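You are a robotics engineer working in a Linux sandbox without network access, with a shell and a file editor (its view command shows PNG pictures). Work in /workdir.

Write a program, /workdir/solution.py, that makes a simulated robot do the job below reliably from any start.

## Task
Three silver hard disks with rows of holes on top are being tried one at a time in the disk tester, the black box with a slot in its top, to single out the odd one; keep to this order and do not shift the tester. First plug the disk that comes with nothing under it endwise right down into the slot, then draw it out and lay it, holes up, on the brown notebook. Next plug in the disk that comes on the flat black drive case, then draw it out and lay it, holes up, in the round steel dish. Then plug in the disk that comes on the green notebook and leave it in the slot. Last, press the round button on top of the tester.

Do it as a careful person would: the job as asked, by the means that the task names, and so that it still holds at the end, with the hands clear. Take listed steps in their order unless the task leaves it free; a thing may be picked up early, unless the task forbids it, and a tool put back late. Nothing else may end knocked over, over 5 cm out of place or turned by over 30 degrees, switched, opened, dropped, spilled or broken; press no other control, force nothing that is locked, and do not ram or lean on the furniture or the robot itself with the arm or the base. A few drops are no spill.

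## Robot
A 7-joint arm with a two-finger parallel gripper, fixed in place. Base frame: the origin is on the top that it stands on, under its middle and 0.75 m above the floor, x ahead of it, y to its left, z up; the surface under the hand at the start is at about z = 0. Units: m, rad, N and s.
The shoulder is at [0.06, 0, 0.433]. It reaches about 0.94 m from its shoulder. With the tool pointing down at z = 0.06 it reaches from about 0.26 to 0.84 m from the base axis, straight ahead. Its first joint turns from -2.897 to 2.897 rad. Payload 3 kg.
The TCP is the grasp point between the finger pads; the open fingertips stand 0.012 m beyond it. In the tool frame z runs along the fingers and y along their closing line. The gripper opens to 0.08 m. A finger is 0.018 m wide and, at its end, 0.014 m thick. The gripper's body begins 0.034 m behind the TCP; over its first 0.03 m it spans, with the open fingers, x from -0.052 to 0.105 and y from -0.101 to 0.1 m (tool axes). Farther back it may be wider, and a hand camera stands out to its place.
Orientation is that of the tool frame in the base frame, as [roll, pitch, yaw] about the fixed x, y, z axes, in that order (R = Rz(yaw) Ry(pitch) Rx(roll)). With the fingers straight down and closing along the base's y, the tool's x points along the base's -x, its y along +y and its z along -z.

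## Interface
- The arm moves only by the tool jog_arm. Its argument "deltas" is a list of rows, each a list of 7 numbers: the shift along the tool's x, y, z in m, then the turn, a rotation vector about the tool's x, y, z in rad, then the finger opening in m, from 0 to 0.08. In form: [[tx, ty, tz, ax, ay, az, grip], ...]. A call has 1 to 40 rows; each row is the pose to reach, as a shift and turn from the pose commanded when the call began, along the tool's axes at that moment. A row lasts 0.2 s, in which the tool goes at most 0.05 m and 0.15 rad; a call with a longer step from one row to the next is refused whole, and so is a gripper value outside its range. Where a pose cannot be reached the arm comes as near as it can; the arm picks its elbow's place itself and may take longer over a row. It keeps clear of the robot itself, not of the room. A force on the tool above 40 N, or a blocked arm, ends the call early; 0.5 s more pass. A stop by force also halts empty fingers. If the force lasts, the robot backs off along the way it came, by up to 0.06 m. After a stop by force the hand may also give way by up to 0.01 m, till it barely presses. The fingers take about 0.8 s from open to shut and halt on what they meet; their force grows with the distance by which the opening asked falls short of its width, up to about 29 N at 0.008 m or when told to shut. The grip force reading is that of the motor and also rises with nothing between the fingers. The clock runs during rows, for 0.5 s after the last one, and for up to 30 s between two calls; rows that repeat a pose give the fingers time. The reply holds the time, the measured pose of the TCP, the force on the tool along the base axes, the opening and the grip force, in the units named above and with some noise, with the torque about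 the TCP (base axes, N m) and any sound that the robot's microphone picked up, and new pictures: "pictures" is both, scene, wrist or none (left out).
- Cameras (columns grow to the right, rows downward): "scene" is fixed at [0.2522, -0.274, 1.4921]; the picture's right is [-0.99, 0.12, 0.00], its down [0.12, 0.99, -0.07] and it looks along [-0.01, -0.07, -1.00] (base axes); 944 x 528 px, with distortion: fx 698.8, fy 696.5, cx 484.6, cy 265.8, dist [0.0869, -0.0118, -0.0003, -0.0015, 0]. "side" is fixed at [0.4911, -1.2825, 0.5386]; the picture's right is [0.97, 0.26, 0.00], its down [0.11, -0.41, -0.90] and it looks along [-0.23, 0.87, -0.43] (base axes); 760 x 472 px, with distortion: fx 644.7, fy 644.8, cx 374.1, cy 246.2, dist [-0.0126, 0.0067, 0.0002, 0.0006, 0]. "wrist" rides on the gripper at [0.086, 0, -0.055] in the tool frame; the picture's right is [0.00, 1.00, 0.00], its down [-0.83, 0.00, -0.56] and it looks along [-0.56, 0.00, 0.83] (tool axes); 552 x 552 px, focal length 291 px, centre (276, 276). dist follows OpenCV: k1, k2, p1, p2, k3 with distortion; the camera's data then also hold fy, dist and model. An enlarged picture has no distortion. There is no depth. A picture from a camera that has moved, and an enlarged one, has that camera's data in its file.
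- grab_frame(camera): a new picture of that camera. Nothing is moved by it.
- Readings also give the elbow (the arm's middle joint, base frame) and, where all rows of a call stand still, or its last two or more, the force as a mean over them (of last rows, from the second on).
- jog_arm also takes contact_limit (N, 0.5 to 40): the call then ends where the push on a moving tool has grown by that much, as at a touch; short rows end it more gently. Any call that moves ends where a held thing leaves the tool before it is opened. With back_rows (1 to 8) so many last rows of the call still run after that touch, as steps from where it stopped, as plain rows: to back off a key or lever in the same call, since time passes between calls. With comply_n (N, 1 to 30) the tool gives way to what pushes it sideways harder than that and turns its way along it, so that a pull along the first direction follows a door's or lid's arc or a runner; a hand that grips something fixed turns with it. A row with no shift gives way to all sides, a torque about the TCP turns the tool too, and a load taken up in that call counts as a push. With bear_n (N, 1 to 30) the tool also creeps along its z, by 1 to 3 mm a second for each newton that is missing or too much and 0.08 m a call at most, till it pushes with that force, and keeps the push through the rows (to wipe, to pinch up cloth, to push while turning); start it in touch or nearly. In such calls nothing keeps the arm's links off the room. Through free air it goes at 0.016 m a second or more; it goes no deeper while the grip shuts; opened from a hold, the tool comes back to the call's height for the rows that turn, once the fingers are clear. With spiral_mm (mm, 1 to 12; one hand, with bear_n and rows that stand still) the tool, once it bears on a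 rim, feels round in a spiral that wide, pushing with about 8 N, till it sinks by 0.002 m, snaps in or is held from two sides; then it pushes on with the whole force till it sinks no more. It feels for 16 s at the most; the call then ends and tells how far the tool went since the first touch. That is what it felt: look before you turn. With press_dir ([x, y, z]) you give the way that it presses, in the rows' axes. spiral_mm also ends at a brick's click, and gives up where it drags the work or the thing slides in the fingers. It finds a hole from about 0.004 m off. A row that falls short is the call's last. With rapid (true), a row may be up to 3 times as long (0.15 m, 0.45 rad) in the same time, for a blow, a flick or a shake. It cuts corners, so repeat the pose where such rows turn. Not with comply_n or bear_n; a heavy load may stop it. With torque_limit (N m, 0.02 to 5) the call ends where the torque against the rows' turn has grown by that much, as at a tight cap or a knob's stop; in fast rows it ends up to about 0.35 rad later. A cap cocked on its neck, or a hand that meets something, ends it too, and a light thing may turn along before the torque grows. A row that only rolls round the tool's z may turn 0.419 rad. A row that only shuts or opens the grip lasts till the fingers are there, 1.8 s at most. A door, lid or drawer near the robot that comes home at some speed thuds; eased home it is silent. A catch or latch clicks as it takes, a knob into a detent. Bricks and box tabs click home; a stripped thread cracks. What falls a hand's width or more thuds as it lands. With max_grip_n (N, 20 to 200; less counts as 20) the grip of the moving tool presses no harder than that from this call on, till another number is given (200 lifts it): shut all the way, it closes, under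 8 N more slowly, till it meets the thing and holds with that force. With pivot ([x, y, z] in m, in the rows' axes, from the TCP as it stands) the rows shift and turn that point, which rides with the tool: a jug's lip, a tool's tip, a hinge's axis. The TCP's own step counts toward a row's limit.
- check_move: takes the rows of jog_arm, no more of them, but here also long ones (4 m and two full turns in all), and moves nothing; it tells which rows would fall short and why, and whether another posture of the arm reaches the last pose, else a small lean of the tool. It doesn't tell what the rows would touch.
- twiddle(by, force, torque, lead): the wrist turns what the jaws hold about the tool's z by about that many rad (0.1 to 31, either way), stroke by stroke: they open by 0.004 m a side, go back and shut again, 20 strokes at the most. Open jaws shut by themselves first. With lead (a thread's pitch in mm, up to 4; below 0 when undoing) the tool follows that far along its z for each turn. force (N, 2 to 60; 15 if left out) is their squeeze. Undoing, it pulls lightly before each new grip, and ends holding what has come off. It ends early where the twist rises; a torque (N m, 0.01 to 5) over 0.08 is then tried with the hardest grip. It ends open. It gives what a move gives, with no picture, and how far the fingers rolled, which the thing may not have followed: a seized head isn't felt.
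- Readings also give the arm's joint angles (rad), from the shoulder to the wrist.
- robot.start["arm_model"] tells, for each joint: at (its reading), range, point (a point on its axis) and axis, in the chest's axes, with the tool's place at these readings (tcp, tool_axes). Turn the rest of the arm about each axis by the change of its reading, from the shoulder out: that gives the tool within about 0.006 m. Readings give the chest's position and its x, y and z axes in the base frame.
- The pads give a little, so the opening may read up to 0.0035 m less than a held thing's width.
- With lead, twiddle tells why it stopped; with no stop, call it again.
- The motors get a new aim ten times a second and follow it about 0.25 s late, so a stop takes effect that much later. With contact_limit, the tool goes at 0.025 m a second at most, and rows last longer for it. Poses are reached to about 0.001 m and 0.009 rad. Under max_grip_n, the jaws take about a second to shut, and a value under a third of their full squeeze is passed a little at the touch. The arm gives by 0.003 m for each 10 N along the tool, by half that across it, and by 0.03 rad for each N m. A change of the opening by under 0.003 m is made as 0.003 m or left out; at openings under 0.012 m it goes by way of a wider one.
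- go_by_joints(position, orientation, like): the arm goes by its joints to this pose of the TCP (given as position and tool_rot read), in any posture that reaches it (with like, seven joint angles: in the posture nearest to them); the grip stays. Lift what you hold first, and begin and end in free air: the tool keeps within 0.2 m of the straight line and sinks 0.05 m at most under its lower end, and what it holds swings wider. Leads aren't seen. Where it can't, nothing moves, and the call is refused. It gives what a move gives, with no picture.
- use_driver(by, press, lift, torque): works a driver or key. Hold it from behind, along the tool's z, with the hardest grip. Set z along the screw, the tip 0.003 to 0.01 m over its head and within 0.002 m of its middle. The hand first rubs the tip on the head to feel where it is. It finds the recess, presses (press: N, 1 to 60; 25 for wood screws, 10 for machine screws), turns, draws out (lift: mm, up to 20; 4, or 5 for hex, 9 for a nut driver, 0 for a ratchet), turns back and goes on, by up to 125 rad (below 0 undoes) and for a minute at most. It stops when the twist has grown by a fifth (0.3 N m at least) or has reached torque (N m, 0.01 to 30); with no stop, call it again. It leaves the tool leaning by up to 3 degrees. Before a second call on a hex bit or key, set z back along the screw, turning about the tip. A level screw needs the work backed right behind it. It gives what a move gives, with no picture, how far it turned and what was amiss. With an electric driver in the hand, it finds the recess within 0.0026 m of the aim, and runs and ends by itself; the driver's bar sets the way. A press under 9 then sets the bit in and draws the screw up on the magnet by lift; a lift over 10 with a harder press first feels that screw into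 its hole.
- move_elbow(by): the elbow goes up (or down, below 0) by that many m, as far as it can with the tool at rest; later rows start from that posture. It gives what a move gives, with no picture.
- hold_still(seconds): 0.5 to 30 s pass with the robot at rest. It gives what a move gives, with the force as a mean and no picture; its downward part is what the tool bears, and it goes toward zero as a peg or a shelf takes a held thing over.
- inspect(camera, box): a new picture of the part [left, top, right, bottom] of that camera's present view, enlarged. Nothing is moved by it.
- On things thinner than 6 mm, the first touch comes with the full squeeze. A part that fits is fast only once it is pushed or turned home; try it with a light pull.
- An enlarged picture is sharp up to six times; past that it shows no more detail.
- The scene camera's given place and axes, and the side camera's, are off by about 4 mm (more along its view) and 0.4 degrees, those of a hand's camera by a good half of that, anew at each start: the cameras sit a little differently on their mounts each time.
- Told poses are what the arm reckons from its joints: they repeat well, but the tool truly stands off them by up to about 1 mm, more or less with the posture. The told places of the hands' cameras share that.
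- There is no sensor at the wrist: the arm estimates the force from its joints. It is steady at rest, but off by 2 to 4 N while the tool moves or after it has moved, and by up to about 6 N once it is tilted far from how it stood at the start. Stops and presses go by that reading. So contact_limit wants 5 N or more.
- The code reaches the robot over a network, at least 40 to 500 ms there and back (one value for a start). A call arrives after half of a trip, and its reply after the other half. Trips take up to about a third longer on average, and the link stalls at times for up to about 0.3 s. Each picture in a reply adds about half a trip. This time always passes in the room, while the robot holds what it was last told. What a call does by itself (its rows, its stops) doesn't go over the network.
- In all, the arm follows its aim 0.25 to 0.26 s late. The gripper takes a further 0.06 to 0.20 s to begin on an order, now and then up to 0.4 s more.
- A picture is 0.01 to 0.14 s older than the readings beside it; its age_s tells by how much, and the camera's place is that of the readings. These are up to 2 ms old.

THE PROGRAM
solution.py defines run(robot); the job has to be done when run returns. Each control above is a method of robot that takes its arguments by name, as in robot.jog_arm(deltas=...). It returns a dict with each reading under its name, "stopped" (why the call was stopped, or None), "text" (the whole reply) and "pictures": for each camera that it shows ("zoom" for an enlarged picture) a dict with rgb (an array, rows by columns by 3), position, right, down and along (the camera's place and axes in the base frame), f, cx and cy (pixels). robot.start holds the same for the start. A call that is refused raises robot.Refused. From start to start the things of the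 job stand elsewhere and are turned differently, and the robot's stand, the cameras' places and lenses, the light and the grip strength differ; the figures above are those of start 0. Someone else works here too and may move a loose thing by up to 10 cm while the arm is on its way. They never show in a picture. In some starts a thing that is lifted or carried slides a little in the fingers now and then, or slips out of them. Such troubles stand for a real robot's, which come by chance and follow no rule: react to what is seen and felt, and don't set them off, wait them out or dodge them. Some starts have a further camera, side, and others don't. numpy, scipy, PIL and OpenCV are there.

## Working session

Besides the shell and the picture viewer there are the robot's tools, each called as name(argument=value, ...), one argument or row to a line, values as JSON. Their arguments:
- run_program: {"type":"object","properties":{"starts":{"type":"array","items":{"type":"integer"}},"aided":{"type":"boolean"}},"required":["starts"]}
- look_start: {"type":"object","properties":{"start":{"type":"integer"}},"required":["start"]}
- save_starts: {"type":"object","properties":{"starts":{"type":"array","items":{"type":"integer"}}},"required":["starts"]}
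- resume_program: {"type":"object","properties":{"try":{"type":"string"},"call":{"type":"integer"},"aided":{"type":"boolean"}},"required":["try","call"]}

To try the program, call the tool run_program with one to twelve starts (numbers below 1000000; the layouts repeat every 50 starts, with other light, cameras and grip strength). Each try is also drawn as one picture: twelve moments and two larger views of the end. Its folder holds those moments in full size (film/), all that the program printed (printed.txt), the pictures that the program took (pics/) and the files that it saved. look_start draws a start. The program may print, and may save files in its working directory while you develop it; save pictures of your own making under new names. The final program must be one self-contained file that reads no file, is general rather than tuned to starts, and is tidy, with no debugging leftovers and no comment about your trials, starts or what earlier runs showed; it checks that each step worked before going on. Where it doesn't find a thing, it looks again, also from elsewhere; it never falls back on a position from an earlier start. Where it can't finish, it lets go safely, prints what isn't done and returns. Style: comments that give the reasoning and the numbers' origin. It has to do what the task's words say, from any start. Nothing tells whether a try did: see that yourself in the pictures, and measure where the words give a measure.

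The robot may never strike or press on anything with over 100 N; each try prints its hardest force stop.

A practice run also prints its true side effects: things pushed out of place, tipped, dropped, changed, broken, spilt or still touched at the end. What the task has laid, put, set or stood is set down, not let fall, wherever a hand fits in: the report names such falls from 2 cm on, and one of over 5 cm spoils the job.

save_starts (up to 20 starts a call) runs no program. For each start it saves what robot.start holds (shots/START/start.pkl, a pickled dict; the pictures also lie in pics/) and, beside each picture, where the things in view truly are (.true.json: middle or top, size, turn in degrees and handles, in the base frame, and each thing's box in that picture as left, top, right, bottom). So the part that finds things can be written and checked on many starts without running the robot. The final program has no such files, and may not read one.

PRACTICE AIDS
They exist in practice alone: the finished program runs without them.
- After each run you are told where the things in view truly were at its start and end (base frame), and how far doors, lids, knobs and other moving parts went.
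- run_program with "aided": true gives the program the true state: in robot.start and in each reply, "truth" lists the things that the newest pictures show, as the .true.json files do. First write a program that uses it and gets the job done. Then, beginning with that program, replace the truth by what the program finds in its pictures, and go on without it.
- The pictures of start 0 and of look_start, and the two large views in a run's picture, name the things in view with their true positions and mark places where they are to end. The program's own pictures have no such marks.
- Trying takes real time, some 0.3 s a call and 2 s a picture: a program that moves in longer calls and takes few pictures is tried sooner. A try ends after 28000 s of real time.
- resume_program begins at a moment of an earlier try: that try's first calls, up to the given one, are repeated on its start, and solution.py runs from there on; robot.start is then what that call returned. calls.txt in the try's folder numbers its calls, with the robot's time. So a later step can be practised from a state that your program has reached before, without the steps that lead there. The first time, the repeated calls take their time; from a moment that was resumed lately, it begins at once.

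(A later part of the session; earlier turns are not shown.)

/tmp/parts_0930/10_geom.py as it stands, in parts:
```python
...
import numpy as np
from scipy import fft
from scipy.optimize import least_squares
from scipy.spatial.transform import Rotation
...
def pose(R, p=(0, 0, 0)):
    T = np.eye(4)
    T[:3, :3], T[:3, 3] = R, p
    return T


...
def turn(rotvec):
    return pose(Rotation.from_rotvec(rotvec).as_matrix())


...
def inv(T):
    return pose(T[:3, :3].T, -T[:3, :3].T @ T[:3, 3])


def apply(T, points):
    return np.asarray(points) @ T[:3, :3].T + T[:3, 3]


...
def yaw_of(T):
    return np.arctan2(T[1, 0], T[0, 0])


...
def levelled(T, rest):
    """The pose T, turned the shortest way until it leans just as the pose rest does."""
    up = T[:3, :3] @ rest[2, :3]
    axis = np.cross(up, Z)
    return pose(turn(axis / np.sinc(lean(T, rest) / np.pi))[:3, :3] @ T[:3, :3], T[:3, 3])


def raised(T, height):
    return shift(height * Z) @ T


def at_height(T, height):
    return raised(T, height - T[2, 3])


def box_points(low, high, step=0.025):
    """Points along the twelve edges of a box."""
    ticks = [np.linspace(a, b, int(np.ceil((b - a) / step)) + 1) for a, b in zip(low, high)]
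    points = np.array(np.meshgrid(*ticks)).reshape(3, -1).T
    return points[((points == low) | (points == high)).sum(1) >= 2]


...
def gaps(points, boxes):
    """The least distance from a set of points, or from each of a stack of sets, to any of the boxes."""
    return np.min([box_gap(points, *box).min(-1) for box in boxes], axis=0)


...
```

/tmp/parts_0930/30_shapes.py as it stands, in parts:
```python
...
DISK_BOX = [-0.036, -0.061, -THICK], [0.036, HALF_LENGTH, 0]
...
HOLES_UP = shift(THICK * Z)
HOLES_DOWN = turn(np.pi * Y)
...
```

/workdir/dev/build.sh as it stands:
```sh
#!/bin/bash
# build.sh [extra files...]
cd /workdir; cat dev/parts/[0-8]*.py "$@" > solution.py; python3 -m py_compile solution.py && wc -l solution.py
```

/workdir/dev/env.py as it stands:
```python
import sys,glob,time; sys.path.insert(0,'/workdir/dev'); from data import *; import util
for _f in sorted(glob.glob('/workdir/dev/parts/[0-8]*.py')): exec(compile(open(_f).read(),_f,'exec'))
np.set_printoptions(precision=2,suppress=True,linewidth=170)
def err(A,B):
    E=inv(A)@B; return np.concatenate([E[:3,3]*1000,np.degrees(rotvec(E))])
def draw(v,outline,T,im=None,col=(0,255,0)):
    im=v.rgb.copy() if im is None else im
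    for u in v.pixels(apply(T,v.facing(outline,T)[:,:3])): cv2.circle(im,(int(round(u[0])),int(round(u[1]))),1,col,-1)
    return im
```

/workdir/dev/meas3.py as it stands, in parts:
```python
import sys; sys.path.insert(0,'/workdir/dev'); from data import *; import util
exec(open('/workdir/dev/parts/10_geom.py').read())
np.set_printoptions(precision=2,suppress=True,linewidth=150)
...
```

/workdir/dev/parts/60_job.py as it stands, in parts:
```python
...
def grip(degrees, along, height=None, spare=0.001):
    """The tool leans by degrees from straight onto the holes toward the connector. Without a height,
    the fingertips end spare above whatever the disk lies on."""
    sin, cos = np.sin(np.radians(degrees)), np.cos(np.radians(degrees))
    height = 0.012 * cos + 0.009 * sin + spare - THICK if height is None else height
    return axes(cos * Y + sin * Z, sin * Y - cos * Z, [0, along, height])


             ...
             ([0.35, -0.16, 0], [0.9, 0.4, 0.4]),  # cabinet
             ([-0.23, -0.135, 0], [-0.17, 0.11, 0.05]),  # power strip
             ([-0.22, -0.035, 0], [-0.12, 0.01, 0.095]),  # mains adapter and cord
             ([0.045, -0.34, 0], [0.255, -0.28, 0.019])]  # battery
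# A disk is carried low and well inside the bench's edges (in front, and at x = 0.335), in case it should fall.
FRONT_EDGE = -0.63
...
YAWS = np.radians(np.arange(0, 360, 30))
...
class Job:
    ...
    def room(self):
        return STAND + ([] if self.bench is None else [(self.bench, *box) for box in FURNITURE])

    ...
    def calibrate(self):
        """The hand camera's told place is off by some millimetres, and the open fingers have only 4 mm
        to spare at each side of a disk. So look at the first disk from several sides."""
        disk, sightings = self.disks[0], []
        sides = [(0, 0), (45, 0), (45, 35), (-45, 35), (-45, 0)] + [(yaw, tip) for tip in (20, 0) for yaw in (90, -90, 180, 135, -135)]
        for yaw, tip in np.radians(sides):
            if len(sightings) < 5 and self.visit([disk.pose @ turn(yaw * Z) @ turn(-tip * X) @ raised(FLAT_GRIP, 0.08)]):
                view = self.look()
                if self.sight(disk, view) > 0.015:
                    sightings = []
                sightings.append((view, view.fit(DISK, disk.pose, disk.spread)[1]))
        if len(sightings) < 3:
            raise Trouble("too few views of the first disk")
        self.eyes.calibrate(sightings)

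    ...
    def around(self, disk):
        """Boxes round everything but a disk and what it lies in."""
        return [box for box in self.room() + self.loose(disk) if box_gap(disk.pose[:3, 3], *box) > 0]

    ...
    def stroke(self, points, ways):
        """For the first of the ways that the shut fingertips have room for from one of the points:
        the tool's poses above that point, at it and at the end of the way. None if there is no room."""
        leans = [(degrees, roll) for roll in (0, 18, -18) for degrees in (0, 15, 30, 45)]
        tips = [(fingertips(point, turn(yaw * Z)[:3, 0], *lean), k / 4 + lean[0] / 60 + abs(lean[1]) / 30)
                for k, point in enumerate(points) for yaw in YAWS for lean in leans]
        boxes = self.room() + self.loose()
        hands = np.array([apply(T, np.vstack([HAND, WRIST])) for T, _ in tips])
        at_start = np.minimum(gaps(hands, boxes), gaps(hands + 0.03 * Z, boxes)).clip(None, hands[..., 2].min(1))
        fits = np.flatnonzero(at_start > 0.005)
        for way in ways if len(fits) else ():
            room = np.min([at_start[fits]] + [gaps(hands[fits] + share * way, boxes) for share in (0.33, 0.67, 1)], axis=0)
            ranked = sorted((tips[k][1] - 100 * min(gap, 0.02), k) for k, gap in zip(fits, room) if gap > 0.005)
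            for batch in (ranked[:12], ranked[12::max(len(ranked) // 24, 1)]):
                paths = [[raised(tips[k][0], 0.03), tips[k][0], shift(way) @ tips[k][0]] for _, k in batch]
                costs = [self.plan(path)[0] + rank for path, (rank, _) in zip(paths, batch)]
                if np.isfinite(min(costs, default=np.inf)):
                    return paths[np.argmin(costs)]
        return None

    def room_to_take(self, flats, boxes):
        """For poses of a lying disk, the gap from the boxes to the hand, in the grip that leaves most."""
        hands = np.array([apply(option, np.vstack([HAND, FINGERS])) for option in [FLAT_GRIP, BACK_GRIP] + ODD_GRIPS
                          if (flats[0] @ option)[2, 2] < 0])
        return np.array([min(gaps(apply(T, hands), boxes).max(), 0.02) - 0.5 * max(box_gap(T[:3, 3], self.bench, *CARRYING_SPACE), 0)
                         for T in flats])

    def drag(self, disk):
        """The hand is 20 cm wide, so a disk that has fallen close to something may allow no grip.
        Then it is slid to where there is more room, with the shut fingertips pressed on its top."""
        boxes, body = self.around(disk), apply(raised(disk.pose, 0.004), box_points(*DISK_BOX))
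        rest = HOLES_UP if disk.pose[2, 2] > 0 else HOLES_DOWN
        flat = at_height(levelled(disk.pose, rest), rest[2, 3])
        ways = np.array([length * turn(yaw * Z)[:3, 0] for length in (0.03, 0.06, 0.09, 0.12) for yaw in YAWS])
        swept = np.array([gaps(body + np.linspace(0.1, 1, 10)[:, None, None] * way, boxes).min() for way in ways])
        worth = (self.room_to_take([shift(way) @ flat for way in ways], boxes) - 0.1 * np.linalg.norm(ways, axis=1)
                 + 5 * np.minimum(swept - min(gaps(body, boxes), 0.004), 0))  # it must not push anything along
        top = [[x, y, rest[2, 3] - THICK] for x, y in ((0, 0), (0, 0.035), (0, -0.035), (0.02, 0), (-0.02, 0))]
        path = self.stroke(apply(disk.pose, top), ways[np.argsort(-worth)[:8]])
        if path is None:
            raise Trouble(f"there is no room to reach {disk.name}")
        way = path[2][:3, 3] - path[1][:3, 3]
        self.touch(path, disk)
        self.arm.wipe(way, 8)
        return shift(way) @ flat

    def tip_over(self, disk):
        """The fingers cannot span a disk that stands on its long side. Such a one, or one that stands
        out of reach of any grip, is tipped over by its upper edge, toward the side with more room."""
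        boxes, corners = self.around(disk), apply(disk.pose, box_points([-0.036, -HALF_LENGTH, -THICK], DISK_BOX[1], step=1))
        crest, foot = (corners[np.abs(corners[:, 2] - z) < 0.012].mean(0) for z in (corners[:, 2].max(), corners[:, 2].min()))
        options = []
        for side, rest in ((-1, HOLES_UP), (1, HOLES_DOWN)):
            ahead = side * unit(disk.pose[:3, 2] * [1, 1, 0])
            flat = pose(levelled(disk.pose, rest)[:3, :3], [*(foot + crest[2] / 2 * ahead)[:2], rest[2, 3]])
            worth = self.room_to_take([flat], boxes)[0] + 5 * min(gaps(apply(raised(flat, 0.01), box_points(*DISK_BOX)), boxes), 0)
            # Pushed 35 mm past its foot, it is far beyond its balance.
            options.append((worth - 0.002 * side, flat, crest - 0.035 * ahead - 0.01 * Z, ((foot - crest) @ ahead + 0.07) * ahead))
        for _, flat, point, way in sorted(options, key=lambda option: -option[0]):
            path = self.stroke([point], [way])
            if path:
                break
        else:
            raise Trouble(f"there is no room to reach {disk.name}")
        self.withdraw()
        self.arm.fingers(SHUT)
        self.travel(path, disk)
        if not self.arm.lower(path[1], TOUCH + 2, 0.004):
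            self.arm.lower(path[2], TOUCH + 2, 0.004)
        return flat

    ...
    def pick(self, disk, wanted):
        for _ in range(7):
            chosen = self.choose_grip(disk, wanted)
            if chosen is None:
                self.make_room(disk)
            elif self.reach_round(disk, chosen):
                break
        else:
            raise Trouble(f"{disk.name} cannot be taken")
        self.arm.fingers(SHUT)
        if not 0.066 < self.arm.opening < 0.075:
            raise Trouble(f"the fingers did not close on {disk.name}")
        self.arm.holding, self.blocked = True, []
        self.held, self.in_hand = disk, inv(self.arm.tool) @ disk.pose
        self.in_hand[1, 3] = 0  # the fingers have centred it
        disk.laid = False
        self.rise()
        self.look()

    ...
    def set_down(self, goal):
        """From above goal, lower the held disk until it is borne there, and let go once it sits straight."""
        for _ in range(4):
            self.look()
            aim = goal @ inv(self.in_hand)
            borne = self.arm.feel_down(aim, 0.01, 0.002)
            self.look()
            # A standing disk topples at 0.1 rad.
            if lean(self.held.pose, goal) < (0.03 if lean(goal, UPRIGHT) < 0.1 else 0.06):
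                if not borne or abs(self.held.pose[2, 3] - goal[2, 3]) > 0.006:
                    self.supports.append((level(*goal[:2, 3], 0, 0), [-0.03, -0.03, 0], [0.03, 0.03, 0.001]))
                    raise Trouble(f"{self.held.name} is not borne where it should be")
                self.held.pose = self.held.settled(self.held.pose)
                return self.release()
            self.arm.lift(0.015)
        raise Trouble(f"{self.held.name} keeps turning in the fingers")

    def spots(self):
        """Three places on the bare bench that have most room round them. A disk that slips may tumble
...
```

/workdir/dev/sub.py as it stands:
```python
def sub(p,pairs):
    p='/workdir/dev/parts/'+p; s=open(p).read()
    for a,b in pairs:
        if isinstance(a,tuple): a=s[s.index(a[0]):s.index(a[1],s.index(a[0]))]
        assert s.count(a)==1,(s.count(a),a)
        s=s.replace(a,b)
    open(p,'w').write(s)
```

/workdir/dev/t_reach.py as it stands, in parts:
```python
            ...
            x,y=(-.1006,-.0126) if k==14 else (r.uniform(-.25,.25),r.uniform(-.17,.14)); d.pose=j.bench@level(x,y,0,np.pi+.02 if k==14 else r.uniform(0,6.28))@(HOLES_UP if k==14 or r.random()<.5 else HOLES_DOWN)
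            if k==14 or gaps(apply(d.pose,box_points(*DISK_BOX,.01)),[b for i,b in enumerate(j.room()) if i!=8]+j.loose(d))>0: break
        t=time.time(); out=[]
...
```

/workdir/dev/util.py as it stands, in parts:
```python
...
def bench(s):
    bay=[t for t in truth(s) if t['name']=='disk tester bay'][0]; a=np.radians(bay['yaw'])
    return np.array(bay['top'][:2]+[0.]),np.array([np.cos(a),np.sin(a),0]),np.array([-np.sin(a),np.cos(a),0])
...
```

```bash
cd /workdir/dev; cat > /tmp/e5.py <<'E'
from sub import sub
sub('10_geom.py',[('from scipy import fft\n','from scipy import fft, ndimage\n')])
sub('60_job.py',[
('''             ([-0.23, -0.135, 0], [-0.17, 0.11, 0.05]),  # power strip
             ([-0.22, -0.035, 0], [-0.12, 0.01, 0.095]),  # mains adapter and cord
''','''             ([-0.23, -0.135, 0], [-0.17, 0.11, 0.044]),  # power strip
             ([-0.22, -0.035, 0.03], [-0.17, 0.1, 0.095]),  # its switch and the mains adapter
             ([-0.17, -0.025, 0.03], [-0.13, 0.01, 0.085]),  # the cord, where it hangs in the air
'''),
('''for k, point in enumerate(points) for yaw in YAWS for lean in leans]''','''for k, point in enumerate(points) for yaw in yaw_of(self.bench) + YAWS for lean in leans]'''),
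(('''    def room_to_take''','''        top = [[x, y, rest'''),
'''    def remoteness(self, flat, boxes, places):
        """How far a disk that lies like flat has to be slid from each of the places to reach the open bench.
        The distances spread over a grid; narrow passages count up to threefold, and boxes twentyfold."""
        cell, home = 0.015, self.spots()[0][:3, 3]
        local = np.moveaxis(np.mgrid[-0.4:0.34:cell, FRONT_EDGE:0.25:cell, 0:1], 0, -1)[:, :, 0]
        grid, body = apply(self.bench, local), apply(flat, box_points(*DISK_BOX)) - [*flat[:2, 3], -0.004]
        gap = gaps(grid[..., None, :] + body, boxes)
        toll = cell * np.where(gap > 0, 2 * np.exp(-gap.clip(0) / 0.015), 19)
        far, steps = 100 * np.linalg.norm(grid - home, axis=2), cell * np.hypot(*np.mgrid[-1:2, -1:2])
        for _ in range(120):
            far = np.minimum(far, ndimage.grey_erosion(far, structure=-steps) + toll)
        cells = (apply(inv(self.bench), places) - local[0, 0])[:, :2] / cell
        return ndimage.map_coordinates(far, cells.T, order=1, mode="nearest")

    def drag(self, disk):
        """The hand is 20 cm wide, so a disk that has fallen close to something may allow no grip.
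        Then it is slid toward the open bench, with the shut fingertips pressed on its top."""
        boxes, body = self.around(disk), apply(raised(disk.pose, 0.004), box_points(*DISK_BOX))
        rest = HOLES_UP if disk.pose[2, 2] > 0 else HOLES_DOWN
        flat = at_height(levelled(disk.pose, rest), rest[2, 3])
        ways = np.array([length * turn(yaw * Z)[:3, 0] for length in (0, 0.025, 0.05, 0.08, 0.12) for yaw in yaw_of(self.bench) + YAWS])
        swept = np.array([gaps(body + np.linspace(0.1, 1, 10)[:, None, None] * way, boxes).min() for way in ways])
        far = self.remoteness(flat, boxes, flat[:3, 3] + ways)
        worth = far[0] - far + 50 * np.minimum(swept - min(gaps(body, boxes), 0.002), 0)  # it must not push anything along
'''),
('''ways[np.argsort(-worth)[:8]])''','''[ways[k] for k in np.argsort(-worth) if worth[k] > 0.005])'''),
('''            worth = self.room_to_take([flat], boxes)[0] + 5 * min(gaps(apply(raised(flat, 0.01), box_points(*DISK_BOX)), boxes), 0)
''',''),
('''            options.append((worth - 0.002 * side, flat, crest - 0.035 * ahead - 0.01 * Z, ((foot - crest) @ ahead + 0.07) * ahead))
        for _, flat, point, way in sorted(options, key=lambda option: -option[0]):
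''','''            options.append((flat, crest - 0.035 * ahead - 0.01 * Z, ((foot - crest) @ ahead + 0.07) * ahead))
        for k in np.argsort(self.remoteness(flat, boxes, np.array([option[0][:3, 3] for option in options]))):
            flat, point, way = options[k]
'''),
('''is tipped over by its upper edge, toward the side with more room."""''','''is tipped over by its upper edge, toward the open bench if it can be."""'''),
('''        for _ in range(7):
            chosen''','''        for _ in range(12):
            chosen'''),
])
E
PYTHONPATH=. python3 /tmp/e5.py; sed -i 's/for _ in range(4):/for _ in range(10):/; s/for i,b in enumerate(j.room()) if i!=8/for b in j.room()/' t_reach.py; export OMP_NUM_THREADS=1;  (timeout 550 python3 t_reach.py 0 20 > /tmp/ra.txt 2>&1 &); timeout 550 python3 t_reach.py 20 40 > /tmp/rb.txt 2>&1; sleep 20; cat /tmp/ra.txt /tmp/rb.txt | grep -v "\['GRIP'\]" | tr -d '[],' | sed 's/\.0//g'; cat /tmp/ra.txt /tmp/rb.txt | wc -l
```

```text
0 22 120 (-3 120 45) (-53 120 45) 'NO' 7s
1 6 125 (56 125 45) 'NO' 6s
2 -91 117 'NO' 3s
4 102 122 (172 82 45) (147 39 48) (147 -11 23) (87 -115 18) 'GRIP' 15s
5 -33 132 'NO' 3s
6 244 26 (164 26 30) (139 -17 23) (79 -121 18) 'GRIP' 10s
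7 63 108 (88 108 45) (109 96 45) (134 96 45) 'NO' 10s
8 -87 136 (-65 124 45) 'NO' 5s
9 108 114 (-12 114 45) (-55 139 45) (-68 117 48) 'NO' 12s
11 -96 -72 (-36 -176 23) 'GRIP' 2s
12 -75 -99 (29 -159 15) 'GRIP' 4s
13 182 95 'NO' 1s
14 -101 -13 (-101 -133 18) 'GRIP' 3s
15 96 83 (176 83 35) (176 33 35) (136 -36 23) 'NO' 11s
19 -40 117 'NO' 3s
21 65 134 (-15 134 48) (-65 134 45) (-86 122 48) 'NO' 9s
22 -20 136 (-70 136 45) 'NO' 6s
24 121 84 (165 59 35) (152 38 48) 'NO' 7s
25 -62 -127 (-62 -247 0) 'GRIP' 4s
26 25 93 'NO' 2s
27 -103 122 'NO' 3s
28 176 104 (176 54 35) (136 -15 23) (136 -40 18) 'GRIP' 10s
32 93 131 (-27 131 45) 'NO' 6s
34 10 129 (130 129 45) (200 89 48) (187 67 35) (127 -37 23) (67 -141 15) 'GRIP' 17s
35 155 110 'NO' 1s
36 79 120 (148 80 45) (148 -0 35) (88 -104 18) 'GRIP' 8s
37 102 35 (102 -85 18) (-2 -145 18) 'GRIP' 5s
39 220 37 (280 -67 18) 'GRIP' 4s
40
```

```bash
cd /workdir/dev; cat > /tmp/e6.py <<'E'
from sub import sub
sub('60_job.py',[
('''  # the cord, where it hangs in the air
''','''  # the cord, where it hangs in the air
             ([-0.13, 0.02, 0], [-0.06, 0.07, 0.02]),  # ... and where it lies
'''),
])
E
PYTHONPATH=. python3 /tmp/e6.py; export OMP_NUM_THREADS=1;  (timeout 550 python3 t_reach.py 0 20 > /tmp/ra.txt 2>&1 &); timeout 550 python3 t_reach.py 20 40 > /tmp/rb.txt 2>&1; sleep 20; cat /tmp/ra.txt /tmp/rb.txt | grep -v "\['GRIP'\]" | tr -d '[],' | sed 's/\.0//g'; cd ..; grep -n "" runs/034_start14/calls.txt | sed -n '89,93p'; python3 dev/mkresume.py 034_start14 FLAT get | cut -c1-50
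```

```text
0 22 120 (72 120 45) 'NO' 6s
1 6 125 (56 125 45) 'NO' 6s
2 90 93 (112 81 45) (99 59 35) 'NO' 8s
4 102 122 (172 82 45) (147 39 48) (147 -11 23) (87 -115 18) 'GRIP' 15s
5 -33 132 'NO' 7s
6 244 26 (164 26 30) (139 -17 23) (79 -121 18) 'GRIP' 10s
7 63 108 (88 108 45) (109 96 45) (134 96 45) 'NO' 10s
8 -87 136 'NO' 4s
9 108 114 (148 44 35) 'GRIP' 5s
11 -96 -72 (-36 -176 23) 'GRIP' 2s
12 -75 -99 (29 -159 15) 'GRIP' 5s
13 182 95 'NO' 1s
14 -101 -13 (-101 -133 18) 'GRIP' 3s
15 96 83 (176 83 35) (176 33 35) (136 -36 23) 'NO' 11s
19 -40 117 (-18 130 45) (102 130 45) (102 105 48) 'NO' 7s
21 65 134 (115 134 45) (115 109 45) (115 84 45) 'NO' 12s
22 -20 136 (60 136 45) (110 136 45) (110 111 45) 'NO' 11s
24 121 84 (165 59 35) (152 38 48) 'NO' 7s
25 -62 -127 (-62 -247 0) 'GRIP' 3s
26 25 93 'NO' 2s
27 180 111 'NO' 2s
28 176 104 (176 54 35) (136 -15 23) (136 -40 18) 'GRIP' 11s
32 93 131 (133 62 45) (112 50 35) 'GRIP' 6s
34 10 129 (130 129 45) (200 89 48) (187 67 35) (127 -37 23) (67 -141 15) 'GRIP' 18s
35 155 110 'NO' 1s
36 79 120 (148 80 45) (148 -0 35) (88 -104 18) 'GRIP' 8s
37 102 35 (102 -85 18) (-2 -145 18) 'GRIP' 5s
39 220 37 (280 -67 18) 'GRIP' 4s
89:89 161.9 s go_by_joints
90:90 164.2 s go_by_joints
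91:91 166.5 s jog_arm
92:92 168.1 s jog_arm
93:93 168.6 s grab_frame
CompletedProcess(args=['/workdir/dev/build.sh', 'd
```

resume_program(
  try="034_start14",
  call=91,
  aided=true,
)

```text
start 14: the program crashed; ended at 167 s after 0 calls; force stops 0; side effects: none; picture: runs/035_start14/film.png
truly, at the start (base frame, m): spare disk middle [0.244, -0.18, 0.005], turned 45.0 degrees; disk tester bay top [0.658, 0.092, 0.02], turned -45.0 degrees; brown notebook middle [0.338, -0.021, 0.004], turned -150.0 degrees; spare disk middle [0.35, -0.286, 0.021], turned 45.0 degrees; steel parts dish middle [0.771, -0.052, 0.021], turned 135.0 degrees; spare disk middle [0.47, -0.406, 0.012], turned 45.0 degrees; test button middle [0.66, 0.045, 0.055], slid to -0.0 (shut 0.0, open 0.002); paint brush middle [0.686, 0.262, 0.331], turned 41.0 degrees; usb stick middle [0.551, 0.325, 0.328], turned 15.0 degrees; sponge middle [0.785, 0.163, 0.339]; black power adapter middle [0.507, 0.224, 0.039], turned -45.0 degrees; disk tester middle [0.651, 0.085, 0.028], turned -45.0 degrees; disk tester cord middle [0.584, 0.196, 0.031]; usb stick middle [0.636, 0.354, 0.328], turned 55.0 degrees; speaker volume knob middle [0.412, 0.342, 0.222], turned to 0.0 degrees (shut 0.0, open 270.0); power strip middle [0.503, 0.221, 0.021], turned -45.0 degrees
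truly, at the end (base frame, m): spare disk middle [0.582, 0.157, 0.015], turned -135.0 degrees; disk tester bay top [0.658, 0.092, 0.02], turned -45.0 degrees; brown notebook middle [0.338, -0.021, 0.004], turned -150.0 degrees; spare disk middle [0.35, -0.286, 0.021], turned 45.0 degrees; steel parts dish middle [0.771, -0.052, 0.021], turned 135.0 degrees; spare disk middle [0.47, -0.406, 0.012], turned 45.0 degrees; test button middle [0.66, 0.045, 0.055], slid to -0.0 (shut 0.0, open 0.002); disk tester middle [0.651, 0.085, 0.028], turned -45.0 degrees; laptop battery middle [0.545, -0.232, 0.009], turned -40.0 degrees; disk tester cord middle [0.583, 0.197, 0.03]; brown notebook cover middle [0.338, -0.021, 0.008], turned to -0.0 degrees (shut 0.0, open 180.0); black power adapter middle [0.507, 0.224, 0.039], turned -45.0 degrees; power strip middle [0.503, 0.221, 0.021], turned -45.0 degrees; small white plug middle [0.399, 0.215, 0.004], turned 109.0 degrees; power strip switch middle [0.568, 0.286, 0.045], turned to -12.0 degrees (shut -12.0, open 12.0); sponge middle [0.785, 0.163, 0.339]
truly, parts that move: test button slides from 0 (shut) to 2 (open) mm: -0 at the start, -0 to -0 on the way, -0 at the end; speaker volume knob turns from 0 (shut) to 270 (open) degrees: 0 at the start, 0 to 0 on the way, 0 at the end; brown notebook cover turns from 0 (shut) to 180 (open) degrees: -0 at the start, -0 to -0 on the way, -0 at the end; green notebook cover turns from 0 (shut) to 180 (open) degrees: -0 at the start, -0 to -0 on the way, -0 at the end; power strip switch turns from -12 (shut) to 12 (open) degrees: -12 at the start, -12 to -12 on the way, -12 at the end
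Traceback (most recent call last):
  File "solution.py", line 1713, in run
    job.supports.append((under, [-0.046, -0.071, -h], [0.046, 0.061, 0])); job.spots.append(under @ shift(-0.005 * Y))
                                                                           ^^^^^^^^^^^^^^^^
AttributeError: 'function' object has no attribute 'append'
```

```bash
cd /workdir; sed -i 's/; job.spots.append(under @ shift(-0.005 \* Y))//' dev/mkresume.py; python3 dev/mkresume.py 034_start14 FLAT get | cut -c1-50
```

```text
CompletedProcess(args=['/workdir/dev/build.sh', 'd
```

resume_program(
  try="034_start14",
  call=91,
  aided=true,
)

```text
start 14: the program ran to its end; ended at 358 s after 90 calls; force stops 0; side effects: none; picture: runs/036_start14/film.png
truly, at the start (base frame, m): spare disk middle [0.244, -0.18, 0.005], turned 45.0 degrees; disk tester bay top [0.658, 0.092, 0.02], turned -45.0 degrees; brown notebook middle [0.338, -0.021, 0.004], turned -150.0 degrees; spare disk middle [0.35, -0.286, 0.021], turned 45.0 degrees; steel parts dish middle [0.771, -0.052, 0.021], turned 135.0 degrees; spare disk middle [0.47, -0.406, 0.012], turned 45.0 degrees; test button middle [0.66, 0.045, 0.055], slid to -0.0 (shut 0.0, open 0.002); paint brush middle [0.686, 0.262, 0.331], turned 41.0 degrees; usb stick middle [0.551, 0.325, 0.328], turned 15.0 degrees; sponge middle [0.785, 0.163, 0.339]; black power adapter middle [0.507, 0.224, 0.039], turned -45.0 degrees; disk tester middle [0.651, 0.085, 0.028], turned -45.0 degrees; disk tester cord middle [0.584, 0.196, 0.031]; usb stick middle [0.636, 0.354, 0.328], turned 55.0 degrees; speaker volume knob middle [0.412, 0.342, 0.222], turned to 0.0 degrees (shut 0.0, open 270.0); power strip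 middle [0.503, 0.221, 0.021], turned -45.0 degrees
truly, at the end (base frame, m): spare disk middle [0.481, -0.07, 0.056], turned 109.0 degrees; disk tester bay top [0.658, 0.092, 0.02], turned -45.0 degrees; brown notebook middle [0.338, -0.021, 0.004], turned -150.0 degrees; spare disk middle [0.35, -0.286, 0.021], turned 45.0 degrees; steel parts dish middle [0.771, -0.052, 0.021], turned 135.0 degrees; spare disk middle [0.47, -0.406, 0.012], turned 45.0 degrees; test button middle [0.66, 0.045, 0.055], slid to -0.0 (shut 0.0, open 0.002); brown notebook cover middle [0.338, -0.021, 0.008], turned to -0.0 degrees (shut 0.0, open 180.0); laptop battery middle [0.545, -0.232, 0.009], turned -40.0 degrees; disk tester middle [0.651, 0.085, 0.028], turned -45.0 degrees; external drive middle [0.354, -0.283, 0.008], turned -45.0 degrees; black power adapter middle [0.497, 0.215, 0.039], turned -43.0 degrees; disk tester cord middle [0.577, 0.193, 0.031]; power strip middle [0.493, 0.212, 0.021], turned -43.0 degrees; small white plug middle [0.399, 0.215, 0.004], turned 109.0 degrees; black usb plug middle [0.353, 0.229, 0.004], turned -137.0 degrees
truly, parts that move: test button slides from 0 (shut) to 2 (open) mm: -0 at the start, -0 to -0 on the way, -0 at the end; speaker volume knob turns from 0 (shut) to 270 (open) degrees: 0 at the start, 0 to 0 on the way, 0 at the end; brown notebook cover turns from 0 (shut) to 180 (open) degrees: -0 at the start, -0 to -0 on the way, -0 at the end; power strip switch turns from -12 (shut) to 12 (open) degrees: -12 at the start, -12 to -12 on the way, -12 at the end; green notebook cover turns from 0 (shut) to 180 (open) degrees: -0 at the start, -0 to -0 on the way, -0 at the end
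```

```bash
cd /workdir; grep -a -v "search" runs/036_start14/log.txt | sed -E 's/ +/ /g; s/the first disk//' | cut -c1-130 | head -40
```

```text
[ 0 0] recover
[ 3 170] sight  pic 1 moved 289.1 at [-100.9 -11.4 19.1] err [ 1.1 1.1 -0.5] tilt 13.4/13
[ 3 170] pick 
[ 3 170] grip []
[ 6 180] travel [-94.4 -36.3 166.1] q [0.2 0.4 0. 2.3 1.7 0.5 0.7] gap 12 
[ 7 180] sight  pic 2 0.84 moved 3.4 at [-100. -12.8 20. ] err [ 0.6 -0.5 0.2] tilt 12.3/13
[ 7 180] drag 
[ 9 188] travel [-100. -45.8 63.6] q [0.2 0.7 0.1 2.1 2.2 0.2 0.4] gap 10 
[ 10 190] lower False left 0.5 F 0.3
[ 11 193] lower True left 2.8 F 1.0
[ 12 199] wipe [-84.9 -84.9 0. ] -0.8
[ 15 204] sight  pic 3 moved 126.2 at [-101.9 -20.1 19.3] err [ 0.3 -1.8 0.4] tilt 14.5/15
[ 15 204] grip []
[ 16 209] travel [-95.1 -44.9 166.1] q [0.2 0.4 0. 2.3 1.7 0.5 0.7] gap 17 
[ 17 209] sight  pic 4 0.85 moved 1.8 at [-102.2 -19. 19.3] err [ 0.8 -0.9 0.4] tilt 13.7/15
[ 17 209] drag 
[ 19 216] travel [-104.6 -52.3 64.1] q [ 0.3 0.7 -0. 2.2 2.2 0.3 0.5] gap 13 
[ 20 218] lower False left 0.4 F 0.0
[ 21 222] lower True left 2.1 F 1.1
[ 22 228] wipe [-84.9 -84.9 0. ] 8.7
[ 26 234] sight  pic 5 0.87 moved 7.9 at [-102. -133.3 10.4] err [ 0.6 -1. 0.4] tilt 0.0/0
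[ 26 234] grip [9]
[ 27 240] travel [-104.6 -159. 87.5] q [ 0.1 0.5 -0. 2.5 2.4 0.5 0.2] gap 76 
[ 28 240] sight  pic 6 0.92 moved 0.4 at [-101.8 -133.4 10. ] err [ 0.6 -1.2 0. ] tilt 0.0/0
[ 30 242] sight  pic 7 0.96 moved 0.3 at [-101.9 -133.1 10. ] err [ 0.8 -1. 0. ] tilt 0.0/0
[ 32 247] lower False left -0.7 F 0.3
[ 33 247] sight  pic 8 0.97 moved 0.1 at [-101.9 -133.2 10. ] err [ 0.7 -1. 0. ] tilt 0.0/0
[ 36 252] look pic 9 0.96 in hand [27. 0.8 50.6] [ 0.1 179.7 -0.1] err [ 0.8 -0.3 -1.5] tilt 0.3/0
[ 36 252] put_aside
[ 38 258] travel [ -10.5 -266.5 83. ] q [-0.3 0.5 -0. 2.5 1.8 0.6 0.2] gap 75 carry Ymin -267 Xmax -11 zmax 83
[ 38 258] set_down
[ 39 258] look pic 10 0.96 in hand [26.5 0.6 50.7] [ 0.2 179.6 -0.1] err [ 0.4 -0.6 -1.2] tilt 0.2/0
[ 40 262] lower False left -0.6 F -1.2
[ 41 265] lower True left 6.3 F 1.2
[ 42 265] look pic 11 0.98 in hand [26.5 0.5 50.2] [ 0.2 179.2 -0.2] err [-0.3 -0.5 -1.2] tilt 0.5/0
[ 43 268] pick 
[ 43 268] grip [0]
[ 48 278] travel [ -10.4 -213.8 86.1] q [ 0. 0.6 0. 2.2 -0.6 0.9 -0.3] gap 31 
[ 49 278] sight  pic 12 0.93 moved 0.3 at [ -10.4 -239.3 10. ] err [-0. -0.4 0. ] tilt 0.0/0
[ 51 281] sight  pic 13 0.96 moved 0.1 at [ -10.4 -239.4 10. ] err [-0.1 -0.4 0. ] tilt 0.0/0
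```

```bash
cd /workdir; ls; ls dev dev/parts; wc -l dev/parts/*; cat dev/build.sh; cat dev/rep.sh
```

```text
__pycache__
dev
pics
runs
shots
solution.py
start0
tools_list.py
tools_list2.py
dev:
aid0.py
aid1.py
aid2.py
build.sh
data.py
env.py
exp1.py
exp2.py
exp3.py
exp4.py
exp5.py
exp6.py
exp7.py
expc.py
hook.py
kin.py
lib0.py
meas1.py
meas2.py
meas3.py
mkresume.py
mock.py
mont.py
parts
pics.py
plan0.py
rep.sh
slides.py
stress.py
sub.py
t_end.py
t_hand.py
t_kin.py
t_mask.py
t_ov.py
t_plan.py
t_plan2.py
t_plan3.py
t_post.py
t_print.py
t_quad.py
t_reach.py
t_search.py
t_tab.py
t_things.py
t_track.py
util.py
x1.py

dev/parts:
10_geom.py
20_arm.py
30_shapes.py
40_view.py
50_eyes.py
60_job.py
  129 dev/parts/10_geom.py
  264 dev/parts/20_arm.py
   73 dev/parts/30_shapes.py
  236 dev/parts/40_view.py
  185 dev/parts/50_eyes.py
  740 dev/parts/60_job.py
 1627 total
#!/bin/bash
# build.sh [extra files...]
cd /workdir; cat dev/parts/[0-8]*.py "$@" > solution.py; python3 -m py_compile solution.py && wc -l solution.py
#!/bin/bash
# rep.sh run-prefix : short report
cd /workdir; for d in runs/$1_start*; do echo "== $d"; grep -a -E "INJECT|wipe|tip_over|TROUBLE|<<<|passed its limit|blocked|thud|proud [2-9]|lies_on False [0-9]?[0-9]\.|grip \[([2-9]|[0-9][0-9])|moved ([0-9]{2,})" $d/log.txt | grep -a -v -E "search.*(scene|side) pic.*err \[[^]]*\][^<]*<<<" | sed -E 's/ +/ /g; s/; the commanded pose.*one//; s/the (first|second|third) disk/\1/g' | cut -c1-${2:-130} | head -${3:-25}; done
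```

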